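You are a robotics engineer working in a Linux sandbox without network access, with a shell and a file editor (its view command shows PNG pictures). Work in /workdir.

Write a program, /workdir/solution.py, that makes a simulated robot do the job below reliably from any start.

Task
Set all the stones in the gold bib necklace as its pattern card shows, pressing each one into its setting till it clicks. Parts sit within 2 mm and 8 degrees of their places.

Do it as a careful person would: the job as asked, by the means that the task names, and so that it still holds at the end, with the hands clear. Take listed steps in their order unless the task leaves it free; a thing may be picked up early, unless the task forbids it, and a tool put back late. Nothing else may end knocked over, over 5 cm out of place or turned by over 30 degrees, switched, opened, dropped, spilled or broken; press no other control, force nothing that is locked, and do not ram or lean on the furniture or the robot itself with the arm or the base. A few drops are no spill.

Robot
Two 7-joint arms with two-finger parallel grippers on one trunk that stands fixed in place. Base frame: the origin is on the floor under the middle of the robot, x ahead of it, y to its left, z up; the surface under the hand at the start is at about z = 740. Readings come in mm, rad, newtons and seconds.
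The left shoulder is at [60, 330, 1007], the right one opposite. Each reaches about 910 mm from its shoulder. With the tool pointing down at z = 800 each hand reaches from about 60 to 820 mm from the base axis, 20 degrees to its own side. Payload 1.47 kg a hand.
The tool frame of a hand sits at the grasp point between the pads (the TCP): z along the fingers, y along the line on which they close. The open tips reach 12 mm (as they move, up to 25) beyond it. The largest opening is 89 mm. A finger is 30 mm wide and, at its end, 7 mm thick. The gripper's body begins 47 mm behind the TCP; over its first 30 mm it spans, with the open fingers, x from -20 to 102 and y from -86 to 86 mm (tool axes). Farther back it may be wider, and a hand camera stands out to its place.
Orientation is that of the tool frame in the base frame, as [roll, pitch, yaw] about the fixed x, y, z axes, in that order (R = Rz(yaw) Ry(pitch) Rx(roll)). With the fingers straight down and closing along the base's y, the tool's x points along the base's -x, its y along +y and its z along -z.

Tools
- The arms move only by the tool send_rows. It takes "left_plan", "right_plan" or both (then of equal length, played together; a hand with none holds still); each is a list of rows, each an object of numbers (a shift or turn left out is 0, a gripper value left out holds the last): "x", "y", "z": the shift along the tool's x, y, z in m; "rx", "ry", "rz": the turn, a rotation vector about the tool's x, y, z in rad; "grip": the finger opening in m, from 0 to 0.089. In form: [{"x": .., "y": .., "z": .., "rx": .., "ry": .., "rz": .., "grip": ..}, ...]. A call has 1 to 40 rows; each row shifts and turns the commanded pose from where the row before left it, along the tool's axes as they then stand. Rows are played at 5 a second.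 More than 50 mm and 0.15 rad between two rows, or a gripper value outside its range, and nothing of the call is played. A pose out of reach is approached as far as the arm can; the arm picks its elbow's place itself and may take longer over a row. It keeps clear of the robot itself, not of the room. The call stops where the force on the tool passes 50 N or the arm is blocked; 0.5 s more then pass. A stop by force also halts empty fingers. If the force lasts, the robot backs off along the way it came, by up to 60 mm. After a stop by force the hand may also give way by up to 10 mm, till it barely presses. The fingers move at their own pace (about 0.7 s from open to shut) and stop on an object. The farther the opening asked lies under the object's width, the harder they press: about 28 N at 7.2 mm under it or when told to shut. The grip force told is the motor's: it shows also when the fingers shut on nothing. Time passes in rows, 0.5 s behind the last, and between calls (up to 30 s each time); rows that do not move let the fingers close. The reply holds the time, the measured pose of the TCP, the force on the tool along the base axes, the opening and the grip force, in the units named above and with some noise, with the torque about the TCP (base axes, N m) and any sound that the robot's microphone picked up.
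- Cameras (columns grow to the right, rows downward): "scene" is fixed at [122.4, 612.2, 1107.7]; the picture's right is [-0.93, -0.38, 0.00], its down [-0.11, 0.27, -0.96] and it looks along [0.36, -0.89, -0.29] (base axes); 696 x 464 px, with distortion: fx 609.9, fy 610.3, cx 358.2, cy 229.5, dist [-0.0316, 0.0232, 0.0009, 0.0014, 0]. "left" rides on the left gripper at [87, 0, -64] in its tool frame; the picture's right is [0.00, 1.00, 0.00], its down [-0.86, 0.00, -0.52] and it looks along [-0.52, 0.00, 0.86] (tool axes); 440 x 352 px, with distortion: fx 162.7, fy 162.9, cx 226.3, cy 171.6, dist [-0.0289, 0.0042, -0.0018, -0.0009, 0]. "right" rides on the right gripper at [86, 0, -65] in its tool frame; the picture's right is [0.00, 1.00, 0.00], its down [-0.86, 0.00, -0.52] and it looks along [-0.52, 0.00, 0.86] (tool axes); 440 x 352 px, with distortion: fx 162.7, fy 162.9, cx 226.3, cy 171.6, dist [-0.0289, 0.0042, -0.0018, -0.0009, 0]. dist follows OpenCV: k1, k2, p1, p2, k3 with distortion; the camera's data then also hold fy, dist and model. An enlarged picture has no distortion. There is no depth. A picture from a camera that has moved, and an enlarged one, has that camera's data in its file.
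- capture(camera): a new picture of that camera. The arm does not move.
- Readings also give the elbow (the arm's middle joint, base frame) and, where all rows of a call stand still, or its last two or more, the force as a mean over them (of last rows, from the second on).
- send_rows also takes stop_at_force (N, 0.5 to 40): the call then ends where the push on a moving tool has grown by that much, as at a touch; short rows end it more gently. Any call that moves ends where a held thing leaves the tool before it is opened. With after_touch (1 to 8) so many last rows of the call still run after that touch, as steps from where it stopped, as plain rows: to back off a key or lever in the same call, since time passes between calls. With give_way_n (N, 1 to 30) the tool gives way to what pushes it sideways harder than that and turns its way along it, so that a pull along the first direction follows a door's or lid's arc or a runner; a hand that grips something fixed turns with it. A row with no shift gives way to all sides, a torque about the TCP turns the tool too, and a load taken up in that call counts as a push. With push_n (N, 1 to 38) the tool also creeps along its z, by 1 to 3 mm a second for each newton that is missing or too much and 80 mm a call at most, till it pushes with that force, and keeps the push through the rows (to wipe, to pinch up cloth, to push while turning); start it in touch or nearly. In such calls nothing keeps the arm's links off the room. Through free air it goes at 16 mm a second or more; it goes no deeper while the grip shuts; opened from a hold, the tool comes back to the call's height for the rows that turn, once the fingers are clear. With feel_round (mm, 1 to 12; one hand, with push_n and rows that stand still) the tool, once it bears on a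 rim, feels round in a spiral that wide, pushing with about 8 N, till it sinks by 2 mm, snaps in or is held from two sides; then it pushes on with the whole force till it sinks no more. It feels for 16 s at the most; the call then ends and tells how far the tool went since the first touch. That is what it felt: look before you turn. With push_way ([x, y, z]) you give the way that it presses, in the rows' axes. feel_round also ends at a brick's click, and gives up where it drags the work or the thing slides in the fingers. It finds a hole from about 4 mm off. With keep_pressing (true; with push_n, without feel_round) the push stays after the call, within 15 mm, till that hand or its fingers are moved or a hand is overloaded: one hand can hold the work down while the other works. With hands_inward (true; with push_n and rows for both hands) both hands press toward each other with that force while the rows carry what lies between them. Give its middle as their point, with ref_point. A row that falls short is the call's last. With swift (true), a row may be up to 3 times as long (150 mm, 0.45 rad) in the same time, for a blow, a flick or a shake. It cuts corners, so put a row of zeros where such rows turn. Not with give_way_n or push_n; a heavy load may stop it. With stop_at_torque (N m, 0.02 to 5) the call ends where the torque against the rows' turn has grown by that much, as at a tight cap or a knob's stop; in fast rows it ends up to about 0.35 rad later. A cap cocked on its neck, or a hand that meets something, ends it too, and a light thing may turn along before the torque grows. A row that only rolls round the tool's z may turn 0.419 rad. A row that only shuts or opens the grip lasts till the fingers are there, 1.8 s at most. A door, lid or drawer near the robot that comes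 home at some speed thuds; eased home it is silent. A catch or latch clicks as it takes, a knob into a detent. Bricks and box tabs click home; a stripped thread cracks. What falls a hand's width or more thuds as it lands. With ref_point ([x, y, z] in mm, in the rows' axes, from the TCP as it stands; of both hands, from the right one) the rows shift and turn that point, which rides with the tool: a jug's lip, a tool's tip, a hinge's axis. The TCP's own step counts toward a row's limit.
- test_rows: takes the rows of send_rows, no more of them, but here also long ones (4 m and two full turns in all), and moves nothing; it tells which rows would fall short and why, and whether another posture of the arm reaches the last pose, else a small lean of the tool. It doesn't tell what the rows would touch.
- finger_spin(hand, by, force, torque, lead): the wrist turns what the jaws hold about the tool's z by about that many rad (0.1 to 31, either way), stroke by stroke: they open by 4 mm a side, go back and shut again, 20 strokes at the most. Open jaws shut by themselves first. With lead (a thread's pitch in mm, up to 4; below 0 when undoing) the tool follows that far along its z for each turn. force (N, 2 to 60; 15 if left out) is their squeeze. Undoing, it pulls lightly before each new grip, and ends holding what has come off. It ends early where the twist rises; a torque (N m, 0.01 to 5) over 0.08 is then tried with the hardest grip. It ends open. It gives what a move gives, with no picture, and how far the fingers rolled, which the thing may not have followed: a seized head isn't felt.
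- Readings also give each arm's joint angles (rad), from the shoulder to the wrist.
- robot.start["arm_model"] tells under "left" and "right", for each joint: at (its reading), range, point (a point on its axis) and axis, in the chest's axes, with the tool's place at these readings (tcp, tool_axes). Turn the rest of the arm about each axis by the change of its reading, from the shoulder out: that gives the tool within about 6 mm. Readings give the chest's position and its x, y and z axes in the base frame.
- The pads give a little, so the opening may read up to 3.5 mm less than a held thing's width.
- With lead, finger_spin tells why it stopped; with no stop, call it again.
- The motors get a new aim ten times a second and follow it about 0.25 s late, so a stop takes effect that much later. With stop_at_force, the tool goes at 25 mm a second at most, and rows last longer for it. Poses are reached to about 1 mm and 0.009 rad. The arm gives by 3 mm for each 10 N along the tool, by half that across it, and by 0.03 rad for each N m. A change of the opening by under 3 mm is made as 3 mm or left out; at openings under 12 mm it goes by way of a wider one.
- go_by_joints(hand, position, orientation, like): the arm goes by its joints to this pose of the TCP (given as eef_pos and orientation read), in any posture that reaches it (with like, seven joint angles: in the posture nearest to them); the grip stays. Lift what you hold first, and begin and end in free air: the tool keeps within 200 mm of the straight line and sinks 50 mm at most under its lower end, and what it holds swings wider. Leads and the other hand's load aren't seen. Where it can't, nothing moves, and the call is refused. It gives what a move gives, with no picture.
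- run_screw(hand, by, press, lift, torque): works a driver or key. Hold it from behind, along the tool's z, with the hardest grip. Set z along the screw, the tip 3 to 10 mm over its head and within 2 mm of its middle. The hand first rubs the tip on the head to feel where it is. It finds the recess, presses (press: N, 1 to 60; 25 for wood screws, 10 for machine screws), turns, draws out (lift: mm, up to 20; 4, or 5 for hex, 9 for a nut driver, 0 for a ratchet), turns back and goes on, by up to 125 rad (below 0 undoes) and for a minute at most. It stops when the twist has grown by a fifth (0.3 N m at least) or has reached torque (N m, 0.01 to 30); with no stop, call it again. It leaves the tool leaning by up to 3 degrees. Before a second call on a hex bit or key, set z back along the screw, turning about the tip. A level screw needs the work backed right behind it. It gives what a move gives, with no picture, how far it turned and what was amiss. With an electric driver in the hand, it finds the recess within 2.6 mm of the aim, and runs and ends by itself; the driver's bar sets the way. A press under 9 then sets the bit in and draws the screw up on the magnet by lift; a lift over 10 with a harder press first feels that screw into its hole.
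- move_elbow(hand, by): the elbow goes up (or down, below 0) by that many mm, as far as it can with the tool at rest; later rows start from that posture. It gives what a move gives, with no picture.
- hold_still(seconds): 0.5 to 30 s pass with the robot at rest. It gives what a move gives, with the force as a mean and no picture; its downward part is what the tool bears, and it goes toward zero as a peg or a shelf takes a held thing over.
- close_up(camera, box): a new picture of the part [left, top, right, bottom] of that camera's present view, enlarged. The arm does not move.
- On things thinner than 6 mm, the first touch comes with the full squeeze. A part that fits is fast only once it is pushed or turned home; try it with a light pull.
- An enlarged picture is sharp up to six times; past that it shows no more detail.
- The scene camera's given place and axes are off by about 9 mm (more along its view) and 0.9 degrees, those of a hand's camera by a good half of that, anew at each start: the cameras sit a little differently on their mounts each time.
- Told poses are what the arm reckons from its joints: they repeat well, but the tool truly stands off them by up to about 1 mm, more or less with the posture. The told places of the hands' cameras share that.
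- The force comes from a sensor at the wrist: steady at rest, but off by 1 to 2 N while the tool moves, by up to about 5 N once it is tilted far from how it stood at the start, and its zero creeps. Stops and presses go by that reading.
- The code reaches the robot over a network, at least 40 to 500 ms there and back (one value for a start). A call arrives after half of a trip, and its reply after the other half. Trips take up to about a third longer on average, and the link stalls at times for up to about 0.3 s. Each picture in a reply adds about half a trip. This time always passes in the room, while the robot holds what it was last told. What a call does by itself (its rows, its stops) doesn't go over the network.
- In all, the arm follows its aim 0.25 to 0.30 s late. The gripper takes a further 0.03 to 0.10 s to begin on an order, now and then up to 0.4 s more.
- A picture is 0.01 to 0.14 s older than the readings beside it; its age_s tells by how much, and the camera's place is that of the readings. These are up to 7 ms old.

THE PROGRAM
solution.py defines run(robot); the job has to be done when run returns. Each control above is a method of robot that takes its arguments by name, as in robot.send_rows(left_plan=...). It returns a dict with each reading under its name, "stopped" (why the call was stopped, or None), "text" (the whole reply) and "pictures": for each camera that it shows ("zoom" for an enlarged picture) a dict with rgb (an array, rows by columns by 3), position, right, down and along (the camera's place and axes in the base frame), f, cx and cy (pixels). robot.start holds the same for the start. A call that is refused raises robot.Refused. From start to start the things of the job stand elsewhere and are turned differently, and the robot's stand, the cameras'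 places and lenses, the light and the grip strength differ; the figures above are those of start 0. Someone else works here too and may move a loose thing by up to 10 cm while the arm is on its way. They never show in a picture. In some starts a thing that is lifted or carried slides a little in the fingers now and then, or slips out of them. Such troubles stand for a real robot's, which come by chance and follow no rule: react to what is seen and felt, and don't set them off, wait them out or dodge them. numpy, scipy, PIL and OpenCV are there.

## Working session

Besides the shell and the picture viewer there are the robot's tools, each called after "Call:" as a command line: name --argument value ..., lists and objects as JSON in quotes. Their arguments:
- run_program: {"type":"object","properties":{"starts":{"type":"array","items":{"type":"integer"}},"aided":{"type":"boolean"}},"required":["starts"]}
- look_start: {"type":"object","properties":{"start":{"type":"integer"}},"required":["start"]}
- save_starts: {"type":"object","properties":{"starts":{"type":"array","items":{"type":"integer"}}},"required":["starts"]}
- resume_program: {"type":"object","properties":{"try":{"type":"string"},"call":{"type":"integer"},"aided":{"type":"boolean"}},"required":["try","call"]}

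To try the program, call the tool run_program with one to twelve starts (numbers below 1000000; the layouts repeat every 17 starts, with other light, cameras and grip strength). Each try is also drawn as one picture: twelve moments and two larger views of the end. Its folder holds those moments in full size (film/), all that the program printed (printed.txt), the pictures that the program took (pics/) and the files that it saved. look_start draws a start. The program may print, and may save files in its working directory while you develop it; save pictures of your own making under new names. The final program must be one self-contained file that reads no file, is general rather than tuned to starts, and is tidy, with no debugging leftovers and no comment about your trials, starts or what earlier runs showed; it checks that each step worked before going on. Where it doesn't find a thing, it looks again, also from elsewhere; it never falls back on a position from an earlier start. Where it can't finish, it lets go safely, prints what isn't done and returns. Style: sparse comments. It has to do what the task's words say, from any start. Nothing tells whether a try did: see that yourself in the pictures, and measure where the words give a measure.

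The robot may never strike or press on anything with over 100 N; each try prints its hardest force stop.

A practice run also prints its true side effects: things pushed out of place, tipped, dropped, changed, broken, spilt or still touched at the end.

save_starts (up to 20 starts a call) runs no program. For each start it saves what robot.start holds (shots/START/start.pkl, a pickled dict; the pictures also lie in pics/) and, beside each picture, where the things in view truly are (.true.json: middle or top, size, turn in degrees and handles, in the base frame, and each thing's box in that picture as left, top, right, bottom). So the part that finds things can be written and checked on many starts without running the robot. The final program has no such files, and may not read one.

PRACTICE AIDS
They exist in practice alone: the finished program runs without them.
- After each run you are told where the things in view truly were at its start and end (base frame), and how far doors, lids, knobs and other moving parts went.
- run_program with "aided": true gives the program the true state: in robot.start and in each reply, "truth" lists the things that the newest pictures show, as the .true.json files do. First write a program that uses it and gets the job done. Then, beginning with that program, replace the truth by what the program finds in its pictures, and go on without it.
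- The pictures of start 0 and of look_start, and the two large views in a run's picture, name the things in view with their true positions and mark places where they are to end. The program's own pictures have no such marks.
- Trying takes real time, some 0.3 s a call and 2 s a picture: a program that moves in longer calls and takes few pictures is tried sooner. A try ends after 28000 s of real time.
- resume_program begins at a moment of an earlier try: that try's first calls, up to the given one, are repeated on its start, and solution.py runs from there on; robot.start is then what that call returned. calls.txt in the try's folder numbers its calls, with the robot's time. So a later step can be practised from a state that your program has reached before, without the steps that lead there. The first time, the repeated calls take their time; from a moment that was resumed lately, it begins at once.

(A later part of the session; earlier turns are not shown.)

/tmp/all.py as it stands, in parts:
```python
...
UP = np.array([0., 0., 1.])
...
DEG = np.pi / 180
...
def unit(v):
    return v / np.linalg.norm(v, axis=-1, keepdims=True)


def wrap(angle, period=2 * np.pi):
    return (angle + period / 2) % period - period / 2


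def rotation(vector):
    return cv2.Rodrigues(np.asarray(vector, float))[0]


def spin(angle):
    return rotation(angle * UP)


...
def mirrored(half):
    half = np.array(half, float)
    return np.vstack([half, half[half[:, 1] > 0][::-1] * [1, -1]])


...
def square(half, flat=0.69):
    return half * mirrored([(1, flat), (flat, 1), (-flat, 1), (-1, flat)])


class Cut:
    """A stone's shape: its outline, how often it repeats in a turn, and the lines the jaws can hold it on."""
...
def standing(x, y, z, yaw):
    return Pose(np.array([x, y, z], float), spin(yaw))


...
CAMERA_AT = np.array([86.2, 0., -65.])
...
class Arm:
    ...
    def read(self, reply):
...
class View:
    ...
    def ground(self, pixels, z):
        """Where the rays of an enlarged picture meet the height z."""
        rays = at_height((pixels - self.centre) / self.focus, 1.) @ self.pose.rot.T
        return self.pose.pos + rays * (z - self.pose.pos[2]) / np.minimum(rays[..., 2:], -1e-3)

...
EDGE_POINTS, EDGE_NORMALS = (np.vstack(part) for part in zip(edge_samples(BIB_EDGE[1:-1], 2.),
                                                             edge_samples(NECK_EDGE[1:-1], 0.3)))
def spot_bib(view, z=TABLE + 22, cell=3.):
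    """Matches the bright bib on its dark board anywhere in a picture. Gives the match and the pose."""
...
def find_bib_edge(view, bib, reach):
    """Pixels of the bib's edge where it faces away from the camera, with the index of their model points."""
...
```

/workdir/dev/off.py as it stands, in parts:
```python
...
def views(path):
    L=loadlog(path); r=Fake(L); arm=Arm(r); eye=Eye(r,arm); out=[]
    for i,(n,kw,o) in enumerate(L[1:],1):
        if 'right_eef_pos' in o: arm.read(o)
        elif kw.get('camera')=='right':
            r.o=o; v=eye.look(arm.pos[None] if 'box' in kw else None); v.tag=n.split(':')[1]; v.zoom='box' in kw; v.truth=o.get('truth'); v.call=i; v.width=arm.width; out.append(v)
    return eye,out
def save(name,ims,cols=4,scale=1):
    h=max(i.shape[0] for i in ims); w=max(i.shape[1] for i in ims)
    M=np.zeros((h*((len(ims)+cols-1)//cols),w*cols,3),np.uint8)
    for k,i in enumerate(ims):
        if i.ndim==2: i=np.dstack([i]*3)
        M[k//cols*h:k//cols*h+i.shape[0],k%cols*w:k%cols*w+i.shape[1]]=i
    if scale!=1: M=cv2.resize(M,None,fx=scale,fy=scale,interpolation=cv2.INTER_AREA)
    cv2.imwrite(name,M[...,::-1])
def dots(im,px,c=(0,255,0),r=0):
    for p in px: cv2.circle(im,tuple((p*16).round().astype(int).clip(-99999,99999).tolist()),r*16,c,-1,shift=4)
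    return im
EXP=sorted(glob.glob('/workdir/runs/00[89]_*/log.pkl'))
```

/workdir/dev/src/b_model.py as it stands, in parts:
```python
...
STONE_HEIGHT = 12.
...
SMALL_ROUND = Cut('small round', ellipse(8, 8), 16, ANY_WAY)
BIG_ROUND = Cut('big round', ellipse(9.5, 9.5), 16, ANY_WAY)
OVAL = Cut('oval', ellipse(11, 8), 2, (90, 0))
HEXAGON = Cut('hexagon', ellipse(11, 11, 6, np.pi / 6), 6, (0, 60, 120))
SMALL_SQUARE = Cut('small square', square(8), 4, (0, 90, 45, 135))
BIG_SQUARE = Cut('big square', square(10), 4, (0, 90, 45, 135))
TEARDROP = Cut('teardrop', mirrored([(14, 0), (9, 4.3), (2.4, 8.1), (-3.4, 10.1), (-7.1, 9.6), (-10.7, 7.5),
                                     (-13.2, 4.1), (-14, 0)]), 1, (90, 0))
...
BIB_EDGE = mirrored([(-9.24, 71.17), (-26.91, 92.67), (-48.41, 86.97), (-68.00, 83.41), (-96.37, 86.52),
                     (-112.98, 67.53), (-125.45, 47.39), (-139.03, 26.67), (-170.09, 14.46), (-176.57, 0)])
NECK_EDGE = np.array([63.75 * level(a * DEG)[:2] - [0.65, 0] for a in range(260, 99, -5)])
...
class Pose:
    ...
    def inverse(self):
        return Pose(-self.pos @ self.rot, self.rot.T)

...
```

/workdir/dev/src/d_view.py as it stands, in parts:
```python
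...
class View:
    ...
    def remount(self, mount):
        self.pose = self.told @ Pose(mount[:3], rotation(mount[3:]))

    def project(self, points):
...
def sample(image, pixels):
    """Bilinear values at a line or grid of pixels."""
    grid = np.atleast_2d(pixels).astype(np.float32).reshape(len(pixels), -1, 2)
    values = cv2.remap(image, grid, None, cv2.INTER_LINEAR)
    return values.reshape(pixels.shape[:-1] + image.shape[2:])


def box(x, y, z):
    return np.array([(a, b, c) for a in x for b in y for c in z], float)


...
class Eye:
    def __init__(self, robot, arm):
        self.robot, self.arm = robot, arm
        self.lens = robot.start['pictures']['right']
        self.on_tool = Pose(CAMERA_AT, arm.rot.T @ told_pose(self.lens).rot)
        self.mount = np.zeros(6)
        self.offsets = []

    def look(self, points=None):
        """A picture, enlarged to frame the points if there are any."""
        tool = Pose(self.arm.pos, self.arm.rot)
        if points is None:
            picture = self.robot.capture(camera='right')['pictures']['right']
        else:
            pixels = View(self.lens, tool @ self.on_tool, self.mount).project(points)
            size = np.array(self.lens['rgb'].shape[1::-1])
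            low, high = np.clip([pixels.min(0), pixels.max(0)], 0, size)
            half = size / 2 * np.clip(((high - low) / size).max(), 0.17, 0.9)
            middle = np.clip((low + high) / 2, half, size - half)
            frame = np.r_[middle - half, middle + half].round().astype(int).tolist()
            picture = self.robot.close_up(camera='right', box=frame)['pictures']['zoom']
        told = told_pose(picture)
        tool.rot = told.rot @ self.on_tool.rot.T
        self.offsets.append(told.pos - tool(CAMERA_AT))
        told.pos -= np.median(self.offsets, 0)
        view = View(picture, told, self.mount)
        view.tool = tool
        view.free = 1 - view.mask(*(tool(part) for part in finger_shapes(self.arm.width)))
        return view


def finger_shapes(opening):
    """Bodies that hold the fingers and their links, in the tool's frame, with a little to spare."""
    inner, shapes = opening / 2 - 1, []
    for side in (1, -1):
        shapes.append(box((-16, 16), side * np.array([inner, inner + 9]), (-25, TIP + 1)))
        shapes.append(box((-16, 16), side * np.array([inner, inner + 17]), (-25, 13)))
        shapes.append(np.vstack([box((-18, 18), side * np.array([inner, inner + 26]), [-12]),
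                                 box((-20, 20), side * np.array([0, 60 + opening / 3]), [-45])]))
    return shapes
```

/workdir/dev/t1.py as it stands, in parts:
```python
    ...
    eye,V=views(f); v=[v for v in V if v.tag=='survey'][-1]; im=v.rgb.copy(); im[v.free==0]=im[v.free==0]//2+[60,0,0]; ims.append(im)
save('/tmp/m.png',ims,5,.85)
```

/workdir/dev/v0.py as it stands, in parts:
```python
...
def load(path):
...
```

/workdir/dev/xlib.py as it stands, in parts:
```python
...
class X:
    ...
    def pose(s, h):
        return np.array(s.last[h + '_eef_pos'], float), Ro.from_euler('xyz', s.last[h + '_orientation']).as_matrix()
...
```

```bash
cd /workdir; python3 - <<'E'
s=open('dev/src/d_view.py').read()
s=s.replace("""        tool.rot = told.rot @ self.on_tool.rot.T
        self.offsets.append(told.pos - tool(CAMERA_AT))
        told.pos -= np.median(self.offsets, 0)
""","""        told.pos -= self.offset
        tool.rot = told.rot @ self.on_tool.rot.T
""").replace("self.offsets = []","self.offset = np.zeros(3)")
s=s.replace("""        shapes.append(np.vstack([box((-18, 18), side * np.array([inner, inner + 26]), [-12]),
                                 box((-20, 20), side * np.array([0, 60 + opening / 3]), [-45])]))
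    return shapes""","""        shapes.append(np.vstack([box((-16, 16), side * np.array([inner, inner + 20]), [-12]),
                                 box((-8, 8), side * np.array([0, 56 + opening / 3]), [-45])]))
    return shapes + [box((-25, 25), (-55, 55), (-60, -45))]""")
open('dev/src/d_view.py','w').write(s)
E
cat > dev/t3.py <<'E'
exec(open('dev/off.py').read())
def prep(f):
    eye,V=views(f)
    A=np.concatenate([np.c_[v.tool.rot,np.eye(3)] for v in V]); O=np.array([v.told.pos-v.tool(CAMERA_AT) for v in V])
    b=np.linalg.lstsq(A,O.ravel(),rcond=None)[0][3:]
    for v in V: v.told.pos-=b
    return eye,V
def resid(v,bib,M,bias,off):
    idx,px,ins=M; p=bib(EDGE_POINTS[idx]); n=EDGE_NORMALS[idx]@bib.rot.T
    a=v.project(p); t=unit(v.project(p+np.cross(UP,n)*.1)-a); o=v.project(p+.1*n)-a; o=unit(o-t*(o*t).sum(1,keepdims=True))
    return ((px+off-a)*o).sum(1)-bias
ALL=[]
if __name__=='__main__':
  for f in EXP:
    eye,V=prep(f); m,b=spot_bib(V[0]); C=[v for v in V if v.tag=='cal' and v.zoom]
    x=np.r_[np.zeros(6),b.pos[:2],0,0,0,0,np.zeros(3*len(C))]
    def un(x):
        for v in C: v.remount(x[:6])
        return [standing(*(x[6:8]+e[:2]),763+e[2],x[8]) for e in x[12:].reshape(-1,3)]
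    for reach in (14,8,4,2,1,1):
        M=[find_bib_edge(v,B,reach) for v,B in zip(C,un(x))]
        def fun(x):
            r=np.concatenate([resid(v,B,m,x[9],x[10:12]*0) for v,B,m in zip(C,un(x),M)]); s=reach/2
            return np.r_[np.sign(r)*s*np.sqrt(np.log1p((r/s)**2)),x[12:]*(3 if reach<2 else 100),x[:3]*.1,x[3:6]*50,x[9:12]]
        x=optimize.least_squares(fun,x,x_scale=np.r_[1,1,1,.01,.01,.01,1,1,.01,np.ones(len(x)-9)],max_nfev=15).x
    R=[resid(v,B,m,x[9],0) for v,B,m in zip(C,un(x),M)]
    print(f[14:26],x[:12],[len(r) for r in R],np.array([np.median(abs(r)) for r in R])); print('   ',x[12:].round(2))
    for v,B,m,r in zip(C,un(x),M,R):
        blue=sample(v.rgb,v.project(B(EDGE_POINTS-EDGE_NORMALS*1.5)))[m[0],2]
        ALL.append(np.c_[m[0],r+x[9],m[2],blue,r*np.linalg.norm(B(EDGE_POINTS[m[0]])-v.pose.pos,axis=1)/v.focus[0]])
    pickle.dump(x,open(f[:-7]+'cal.pkl','wb'))
  A=np.vstack(ALL)
  for lo in range(40,260,20):
    s=(A[:,2]>=lo)&(A[:,2]<lo+20); print(lo,s.sum(),np.median(A[s,1]).round(2),end=' | ')
  print()
  for lo in range(0,260,30):
    s=(A[:,3]>=lo)&(A[:,3]<lo+30); print(lo,s.sum(),np.median(A[s,1]).round(2),end=' | ')
  print()
  for i in range(0,len(EDGE_POINTS),6):
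    s=(A[:,0]>=i)&(A[:,0]<i+6)
    if s.any(): print(EDGE_POINTS[i,:2].round().astype(int).tolist(),np.median(A[s,4]).round(2),end='; ')
E
python3 dev/t3.py
```

```text
008_start15/ [  -3.008   -0.052   -0.896    0.007   -0.002    0.002  520.01  -175.307   -0.001    0.26     0.      -0.   ] [330, 299, 293, 271, 323, 347] [0.079 0.13  0.084 0.11  0.1   0.083]
    [-0.03  0.04  0.14  0.06 -0.1   0.05 -0.01  0.02 -0.15  0.11 -0.1  -0.11 -0.05  0.09  0.04 -0.07  0.04  0.04]
009_start33/ [  -2.708    1.402  -13.641    0.007   -0.001    0.001  770.06  -225.187   -0.002    0.321   -0.       0.   ] [330, 290, 301, 290, 330, 326] [0.079 0.102 0.083 0.111 0.078 0.109]
    [-0.16  0.01  0.2   0.18 -0.07  0.07 -0.02  0.   -0.07  0.03 -0.12 -0.22  0.07  0.19 -0.2  -0.11 -0.03  0.2 ]
009_start40/ [  -2.568    3.592    5.858    0.009   -0.006    0.009  720.19  -274.378   -0.001    0.351    0.      -0.   ] [330, 298, 289, 310, 343, 345] [0.088 0.102 0.088 0.111 0.088 0.096]
    [ 0.08  0.17 -0.12 -0.03 -0.07  0.17 -0.09  0.07  0.09  0.01 -0.04 -0.07  0.12 -0.07 -0.09 -0.08 -0.06  0.04]
009_start61/ [  -5.061   -6.189   -5.738    0.003   -0.015    0.005  669.969 -174.185    0.002    0.247   -0.      -0.   ] [330, 264, 297, 316, 342, 328] [0.099 0.127 0.079 0.115 0.122 0.086]
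    [ 0.01  0.12  0.07  0.12  0.03 -0.16 -0.09  0.01 -0.15 -0.16 -0.29 -0.    0.18  0.22  0.17 -0.06 -0.08  0.07]
009_start80/ [   3.023    5.28     0.123   -0.005   -0.002    0.002  720.068 -175.325   -0.006    0.266    0.      -0.   ] [330, 314, 312, 281, 337, 349] [0.08  0.098 0.074 0.096 0.131 0.089]
    [ 0.   -0.04  0.15 -0.1   0.19 -0.06 -0.05 -0.1  -0.01 -0.16  0.08  0.09  0.14  0.07  0.    0.16 -0.2  -0.18]
40 0 nan | 60 1 -3.65 | 80 185 0.44 | 100 741 0.39 | 120 1305 0.32 | 140 1376 0.27 | 160 848 0.28 | 180 696 0.28 | 200 825 0.26 | 220 1337 0.29 | 240 2131 0.28 | 
0 163 0.47 | 30 3874 0.31 | 60 1507 0.27 | 90 925 0.27 | 120 596 0.26 | 150 562 0.26 | 180 660 0.26 | 210 857 0.31 | 240 301 0.36 | 
[-29, 92] 0.02; [-35, 91] 0.02; [-40, 89] 0.04; [-46, 88] 0.04; [-55, 86] 0.05; [-61, 85] 0.07; [-71, 84] 0.05; [-77, 84] 0.01; [-83, 85] -0.01; [-89, 86] -0.06; [-98, 85] 0.01; [-102, 80] -0.02; [-106, 76] -0.02; [-110, 71] -0.06; [-115, 64] -0.06; [-118, 59] -0.03; [-121, 54] -0.0; [-127, 46] -0.02; [-130, 41] -0.01; [-133, 36] 0.01; [-136, 31] 0.02; [-144, 25] 0.02; [-149, 23] 0.04; [-155, 20] 0.03; [-160, 18] 0.03; [-166, 16] -0.11; [-172, 10] -0.22; [-175, 4] -0.24; [-175, -5] -0.24; [-172, -10] -0.08; [-165, -16] 0.03; [-160, -18] 0.01; [-154, -21] 0.01; [-149, -23] 0.04; [-143, -25] 0.05; [-136, -31] 0.04; [-133, -36] 0.07; [-130, -41] 0.08; [-124, -49] 0.11; [-121, -54] 0.05; [-118, -59] 0.01; [-115, -64] -0.0; [-109, -72] 0.0; [-105, -77] -0.03; [-101, -81] -0.02; [-94, -86] -0.09; [-88, -86] -0.06; [-82, -85] -0.05; [-76, -84] -0.03; [-71, -84] 0.03; [-61, -85] 0.04; [-55, -86] 0.03; [-46, -88] 0.06; [-40, -89] 0.07; [-34, -91] 0.06; [-17, -61] -0.09; [-24, -59] 0.2; [-30, -57] -0.11; [-35, -53] -0.03; [-41, -50] -0.12; [-46, -45] -0.09; [-50, -40] 0.12; [-54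, -35] 0.01; [-57, -29] 0.16; [-60, -23] 0.04; [-62, -16] 0.02; [-64, -10] -0.03; [-64, -3] -0.06; [-64, 3] -0.05; [-64, 10] -0.02; [-62, 17] 0.01; [-60, 23] 0.08; [-57, 29] 0.0; [-54, 35] 0.08; [-50, 40] -0.12; [-46, 45] -0.14; [-41, 50] -0.18; [-35, 53] -0.21; [-30, 57] -0.03; [-24, 59] -0.16; 
numpy/_core/fromnumeric.py:3860: RuntimeWarning: Mean of empty slice.
  return _methods._mean(a, axis=axis, dtype=dtype,
numpy/_core/_methods.py:144: RuntimeWarning: invalid value encountered in scalar divide
  ret = ret.dtype.type(ret / rcount)
```

```bash
cd /workdir; sed -i 's/(-176.57, 0)/(-176.3, 0)/' dev/src/b_model.py; cat > dev/src/g_stones.py <<'E'

# ---------------------------------------------------------------- seeing stones

class Edges:
    """The edges in a picture, to which a stone's facets can be fitted."""

    def __init__(self, view):
        self.view = view
        image = cv2.GaussianBlur(np.log(view.rgb.astype(np.float32) + 12), (0, 0), 0.9)
        dx, dy = (cv2.Sobel(image, cv2.CV_32F, *order) / 8 for order in ((1, 0), (0, 1)))
        size = np.sqrt((dx * dx + dy * dy).sum(2)) + 1e-6
        strength = size / (size + 0.03) * size / cv2.dilate(size, np.ones((5, 5), np.uint8)) * view.free
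        self.field = np.dstack([(dy * dy - dx * dx).sum(2), -2 * (dx * dy).sum(2)]) * (strength / size ** 2)[..., None]

    def blurred(self, sigma):
        return cv2.GaussianBlur(self.field, (0, 0), sigma)

    def scale(self, pos):
        return self.view.focus[0] / max((pos - self.view.pose.pos) @ self.view.pose.rot[:, 2], 30.)

    def wire(self, cut, pose):
        """The visible points of a stone's edges, each with its weighted, doubled direction in the picture."""
        sight = unit(pose.inverse()(self.view.pose.pos) - cut.points)
        facing = (cut.faces * sight[:, None]).sum(2)
        seen = facing.max(1) > 0.02
        points = cut.points[seen]
        pixels = self.view.project(pose(points))
        run = (self.view.project(pose(points + 0.1 * cut.tangents[seen])) - pixels) @ [1, 1j]
        weight = np.abs(run) * np.where(facing[seen].min(1) < 0.02, 2., 1.)
        weight *= 0.3 + 0.7 * sample(self.view.free, pixels)
        way = (run / (np.abs(run) + 1e-9)) ** 2 * weight / weight.sum()
        return points, np.c_[way.real, way.imag]

    def score(self, cut, pose):
        points, way = self.wire(cut, pose)
        return (sample(self.field, self.view.project(pose(points))) * way).sum()

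    def slide(self, cut, poses, reach):
        """Slides each pose about on its own height. Gives them where they match best, the best first."""
        shrink = min(1., 2. / self.scale(poses[0].pos))
        field = cv2.resize(self.blurred(0.9 / shrink), None, fx=shrink, fy=shrink, interpolation=cv2.INTER_AREA)
        span = int(reach * self.scale(poses[0].pos) * shrink) + 1
        pad = span + 60
        field = np.pad(field, ((pad, pad), (pad, pad), (0, 0)))
        found = []
        for pose in poses:
            points, way = self.wire(cut, pose)
            cells = ((self.view.project(pose(points)) + 0.5) * shrink + pad).astype(int)[:, ::-1]
            low, high = cells.min(0), cells.max(0) + 1
            if (low < span).any() or (high + span > field.shape[:2]).any():
                continue
            shape = np.zeros((*(high - low), 2), np.float32)
            np.add.at(shape, tuple((cells - low).T), way)
            match = cv2.matchTemplate(field[low[0] - span:high[0] + span, low[1] - span:high[1] + span],
                                      shape, cv2.TM_CCORR)
            shift = (np.array(cv2.minMaxLoc(match)[3]) - span) / shrink
            middle = pose(STONE_HEIGHT / 2 * UP)
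            moved = self.view.ground(self.view.project(middle) + shift, middle[2])
            found.append((match.max(), Pose(pose.pos + moved - middle, pose.rot)))
        return [pose for _, pose in sorted(found, key=lambda item: -item[0])]

    def refine(self, cut, pose, free='xyr', blurs=(0.35, 0.12)):
        """Fits the pose in x, y, r (yaw), d (distance from the camera) and a, b (tilt). Gives score and pose."""
        middle = STONE_HEIGHT / 2 * UP
        moves = dict(zip('xyzabr', np.diag([1, 1, 1, 0.1, 0.1, 0.1])))
        moves['d'] = np.r_[4 * unit(pose(middle) - self.view.pose.pos), 0, 0, 0]
        basis = np.array([moves[name] for name in free])
        for blur in blurs:
            field = self.blurred(max(0.6, blur * self.scale(pose.pos)))
            points, way = self.wire(cut, pose)

            def moved(values):
                change = values @ basis
                rot = rotation(change[3:]) @ pose.rot
                return Pose(pose(middle) + change[:3] - rot @ middle, rot)

            def misfit(values):
                return -(sample(field, self.view.project(moved(values)(points))) * way).sum()

            simplex = np.vstack([np.zeros(len(free)), 1.5 * blur * np.eye(len(free))])
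            pose = moved(optimize.minimize(misfit, simplex[0], method='Nelder-Mead', options=dict(
                initial_simplex=simplex, xatol=0.1 * blur, fatol=1e-3, maxfev=400)).x)
        return self.score(cut, pose), pose

    def find(self, cut, pos, reach, heights=(0.,), yaws=None):
        """The best fit of an upright stone near `pos`."""
        if yaws is None:
            yaws = np.arange(0, cut.period - 0.01, 7.5 * DEG)
        sight = pos - self.view.pose.pos
        poses = [Pose(pos + sight * rise / sight[2], spin(yaw)) for rise in heights for yaw in yaws]
        free = 'xyrd' if len(heights) > 1 else 'xyr'
        fits = [self.refine(cut, pose, free) for pose in self.slide(cut, poses, reach)[:3]]
        return max(fits, key=lambda fit: fit[0], default=(0., poses[0]))

E
cat >> dev/off.py <<'E'
CUTS=[SMALL_ROUND,BIG_ROUND,OVAL,HEXAGON,SMALL_SQUARE,BIG_SQUARE,TEARDROP]
def cutof(t):
    n=t['name'].split()[0]; big=t['size'][0]>17
    return {'round':BIG_ROUND if big else SMALL_ROUND,'square':BIG_SQUARE if big else SMALL_SQUARE,'oval':OVAL,'hexagon':HEXAGON,'teardrop':TEARDROP}[n]
def prep(f):
    eye,V=views(f)
    A=np.concatenate([np.c_[v.tool.rot,np.eye(3)] for v in V]); O=np.array([v.told.pos-v.tool(CAMERA_AT) for v in V])
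    b=np.linalg.lstsq(A,O.ravel(),rcond=None)[0][3:]
    x=pickle.load(open(f[:-7]+'cal.pkl','rb')); T={}
    for v in V:
        v.told.pos-=b; v.remount(x[:6])
        for t in v.truth or []:
            if t['name'].endswith(' stone'): T[tuple(t['centre'])]=t
    return V,list(T.values()),standing(*x[6:8],763,x[8])
def drawfit(v,cut,pose,c=(0,255,0),im=None):
    im=v.rgb.copy() if im is None else im
    return dots(im,v.project(pose(Edges(v).wire(cut,pose)[0])),c)
E
cat > dev/t4.py <<'E'
exec(open('dev/off.py').read())
FITS=[];ims=[]
for f in EXP:
    V,T,bib=prep(f)
    for v in V:
        if v.tag not in('hi','lo'): continue
        d=[np.hypot(*(np.array(t['centre'][:2])-v.tool.pos[:2])) for t in T]
        if min(d)>4: continue
        t=T[int(np.argmin(d))]; cut=cutof(t); P=np.array(t['centre'])-6*UP; t0=time.time()
        E=Edges(v); s,p=E.find(cut,P+[4,-5,0],12,heights=(-4,0,8,16))
        t1=time.time()-t0
        o=[E.find(c,P,12,heights=(-4,0,8,16)) for c in CUTS if c is not cut] if '15' in f else [(0,p)]
        o=max(o,key=lambda a:a[0])
        print(f[23:25],v.tag,f'{cut.name:13s}',round(s,2),(p.pos-P).round(1),round(wrap(p.yaw-(t['yaw']+90)*DEG,cut.period)/DEG,1),round(t1,1),'other',round(o[0],2),round(o[1].pos[2]-744)) if ('15' in f or s<.3 or abs(p.pos-P).max()>2.5) else None
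        FITS.append((f,v.call,cut.name,s,p.pos,p.rot,P))
        if '61' in f: ims.append(drawfit(v,cut,p))
pickle.dump(FITS,open('/tmp/fits.pkl','wb'))
save('/tmp/m.png',ims[:12],4)
print(np.percentile([a[3] for a in FITS],[0,5,50,100]))
E
python3 dev/t4.py
```

```text
15 hi hexagon       0.53 [ 0.4 -1.   0.5] 0.7 0.1 other 0.27 6
15 lo hexagon       0.49 [ 0.6 -1.2  0.7] 0.8 0.1 other 0.3 -3
15 hi small round   0.4 [ 0.6 -1.   0.5] -0.3 0.1 other 0.36 -22
15 lo small round   0.39 [ 0.6 -1.1  0.7] 0.1 0.1 other 0.34 -14
15 hi small square  0.52 [ 0.1 -0.2  1.7] 0.3 0.2 other 0.49 -28
15 lo small square  0.42 [ 0.4 -0.1  1.6] 0.0 0.1 other 0.32 -10
15 hi teardrop      0.44 [ 0.2 -0.6  0.3] 0.4 0.5 other 0.26 7
15 lo teardrop      0.39 [ 0.2 -0.7  0.6] 0.5 0.5 other 0.26 1
15 hi oval          0.41 [-0.5  0.2  2. ] 0.1 0.3 other 0.23 -2
15 lo oval          0.38 [-0.3  0.2  2. ] 0.0 0.3 other 0.26 -6
15 hi small round   0.43 [0.1 0.5 1.5] -0.3 0.1 other 0.39 -21
15 lo small round   0.4 [0.  0.  1.1] 0.0 0.1 other 0.39 -13
15 hi big round     0.45 [-0.1 -0.   1.2] 0.3 0.1 other 0.36 19
15 lo big round     0.45 [-0.2 -0.2  1.1] 0.2 0.1 other 0.33 14
15 hi small round   0.42 [-0.1 -0.8  1.4] -1.1 0.1 other 0.37 -21
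15 lo small round   0.39 [ 0.  -0.7  0.9] -0.5 0.1 other 0.4 -14
15 hi oval          0.41 [ 0.3 -0.9  1.6] -0.7 0.3 other 0.24 -3
15 lo oval          0.36 [ 0.4 -1.2  1.5] -1.4 0.3 other 0.28 7
15 hi big round     0.49 [-0.  1. -0.] -0.7 0.1 other 0.36 19
15 lo big round     0.42 [0.1 0.8 0.5] -1.0 0.1 other 0.3 13
15 hi big square    0.55 [-0.1  0.2  0.9] -0.4 0.2 other 0.49 26
15 lo big square    0.55 [-0.2 -0.2  1.2] -0.3 0.2 other 0.42 17
15 hi small square  0.54 [ 0.2 -0.2  1.2] -0.3 0.2 other 0.46 -28
15 lo small square  0.46 [ 0.4 -0.4  1.2] 0.0 0.1 other 0.28 -5
15 hi small round   0.43 [ 0.4  0.7 -0.2] -1.1 0.1 other 0.43 -22
15 lo small round   0.35 [0.3 0.6 0.3] -0.9 0.1 other 0.37 -14
[0.349 0.38  0.443 0.585]
```

View /tmp/m.png

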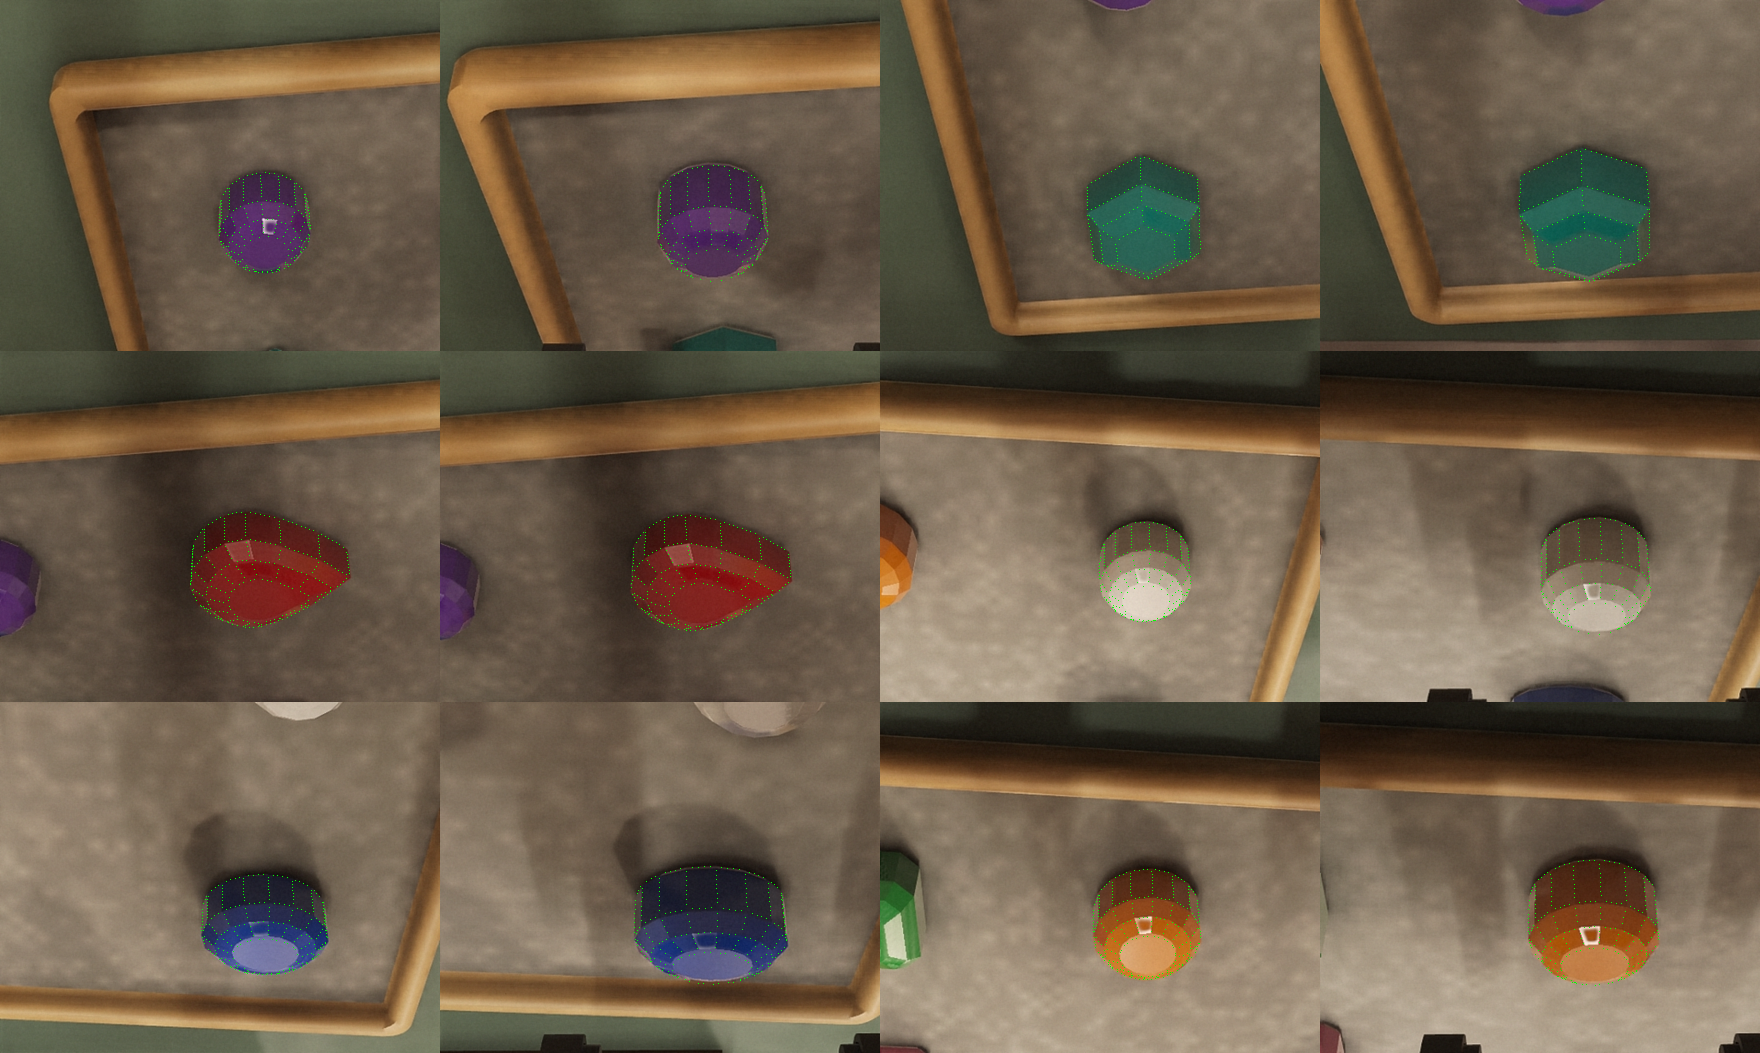

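```bash
cd /workdir; cat > dev/t5.py <<'E'
exec(open('dev/off.py').read())
F=pickle.load(open('/tmp/fits.pkl','rb')); D=[]
for f in EXP:
    V,T,bib=prep(f); V={v.call:v for v in V}
    for g,call,name,s,pos,rot,P in F:
        if g==f: D.append([Edges(V[call]),[c for c in CUTS if c.name==name][0],Pose(pos,rot),P,f])
def total(make,items):
    cuts={}; s=0
    for E,c,p,_,_ in items:
        if c.name not in cuts: cuts[c.name]=make(c)
        s+=E.score(cuts[c.name],p)
    return s/len(items)
def mk(c,crown,out=None):
    global CROWN
    CROWN=((0,1),(crown[0],crown[5]),(crown[1],crown[2]),(crown[3],crown[4]))
    return Cut(c.name,c.outline if out is None else out,round(2*np.pi/c.period),[0])
x=np.array([7.2,10.2,.8,12,.52,1.])
half=TEARDROP.outline[:8].copy()
for it in range(3):
    x=optimize.minimize(lambda x:-total(lambda c:mk(c,x),D[::2]),x,method='Nelder-Mead',options=dict(initial_simplex=np.vstack([x,x+np.diag([.1,.1,.01,.1,.01,.005])]),xatol=.002,fatol=1e-4,maxfev=200)).x
    TD=[d for d in D if d[1].name=='teardrop']
    def hh(h):
        h=h.reshape(-1,2).copy(); h[[0,-1],1]=0; return mirrored(h)
    half=optimize.minimize(lambda h:-total(lambda c:mk(c,x,hh(h)),TD),half.ravel(),method='Powell',options=dict(xtol=.05,ftol=1e-3,direc=np.eye(16)*.1,maxfev=600)).x
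    for d in D:
        d[1]=mk(d[1],x,hh(half) if d[1].name=='teardrop' else None); s,d[2]=d[0].refine(d[1],d[2],'xyrd')
    print(x,total(lambda c:c,D),total(lambda c:c,TD),hh(half)[:8].round(2).tolist())
for n,h in(('small square',8),('big square',10)):
    print([round(total(lambda c:mk(c,x,square(h,k)),[d for d in D if d[1].name==n]),3) for k in(.66,.68,.7,.72,.74)])
for c in CUTS:
    e=np.array([d[2].pos-d[3] for d in D if d[1].name==c.name]); print(c.name,e.mean(0),e.std(0))
for f in EXP:
    e=np.array([d[2].pos-d[3] for d in D if d[4]==f]); print(e.mean(0),e.std(0))
ims=[cv2.resize(drawfit(d[0].view,d[1],d[2])[90:310,100:380],None,fx=2,fy=2) for d in TD]
save('/tmp/m.png',ims[:6],3)
E
python3 dev/t5.py
```

```text
[ 7.525 10.101  0.802 11.356  0.525  1.005] 0.5287219012987432 0.5348644301589836 [[14.09, 0.0], [8.66, 4.41], [2.37, 8.1], [-2.89, 10.06], [-7.09, 9.58], [-10.68, 7.48], [-13.13, 4.07], [-14.06, 0.0]]
[ 7.525 10.101  0.802 11.356  0.525  1.005] 0.5288999218870535 0.5363156323334707 [[14.11, 0.0], [8.63, 4.44], [2.35, 8.07], [-2.9, 10.03], [-7.1, 9.56], [-10.68, 7.48], [-13.15, 4.07], [-14.06, 0.0]]
[ 7.525 10.101  0.802 11.356  0.525  1.005] 0.5288969485615627 0.5368072415089706 [[14.11, 0.0], [8.61, 4.45], [2.35, 8.07], [-2.9, 10.03], [-7.11, 9.53], [-10.68, 7.46], [-13.15, 4.07], [-14.07, 0.0]]
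[np.float64(0.525), np.float64(0.568), np.float64(0.579), np.float64(0.545), np.float64(0.505)]
[np.float64(0.532), np.float64(0.592), np.float64(0.619), np.float64(0.573), np.float64(0.512)]
small round [0.089 0.154 0.843] [0.302 0.808 0.409]
big round [-0.162  0.324  0.6  ] [0.263 0.929 0.284]
oval [ 0.056 -0.068  1.635] [0.324 0.493 0.333]
hexagon [ 0.236 -0.601  0.408] [0.353 0.414 0.249]
small square [0.075 0.255 1.288] [0.397 0.463 0.221]
big square [-0.112  0.979  0.853] [0.336 0.524 0.254]
teardrop [ 0.198 -0.775  0.227] [0.411 0.345 0.168]
[ 0.147 -0.277  0.949] [0.277 0.573 0.482]
[-0.12  -0.778  0.534] [0.352 0.442 0.499]
[0.14  0.504 1.073] [0.224 0.667 0.531]
[0.039 0.301 0.768] [0.394 0.88  0.561]
[-0.169  0.303  0.817] [0.44  0.754 0.387]
```

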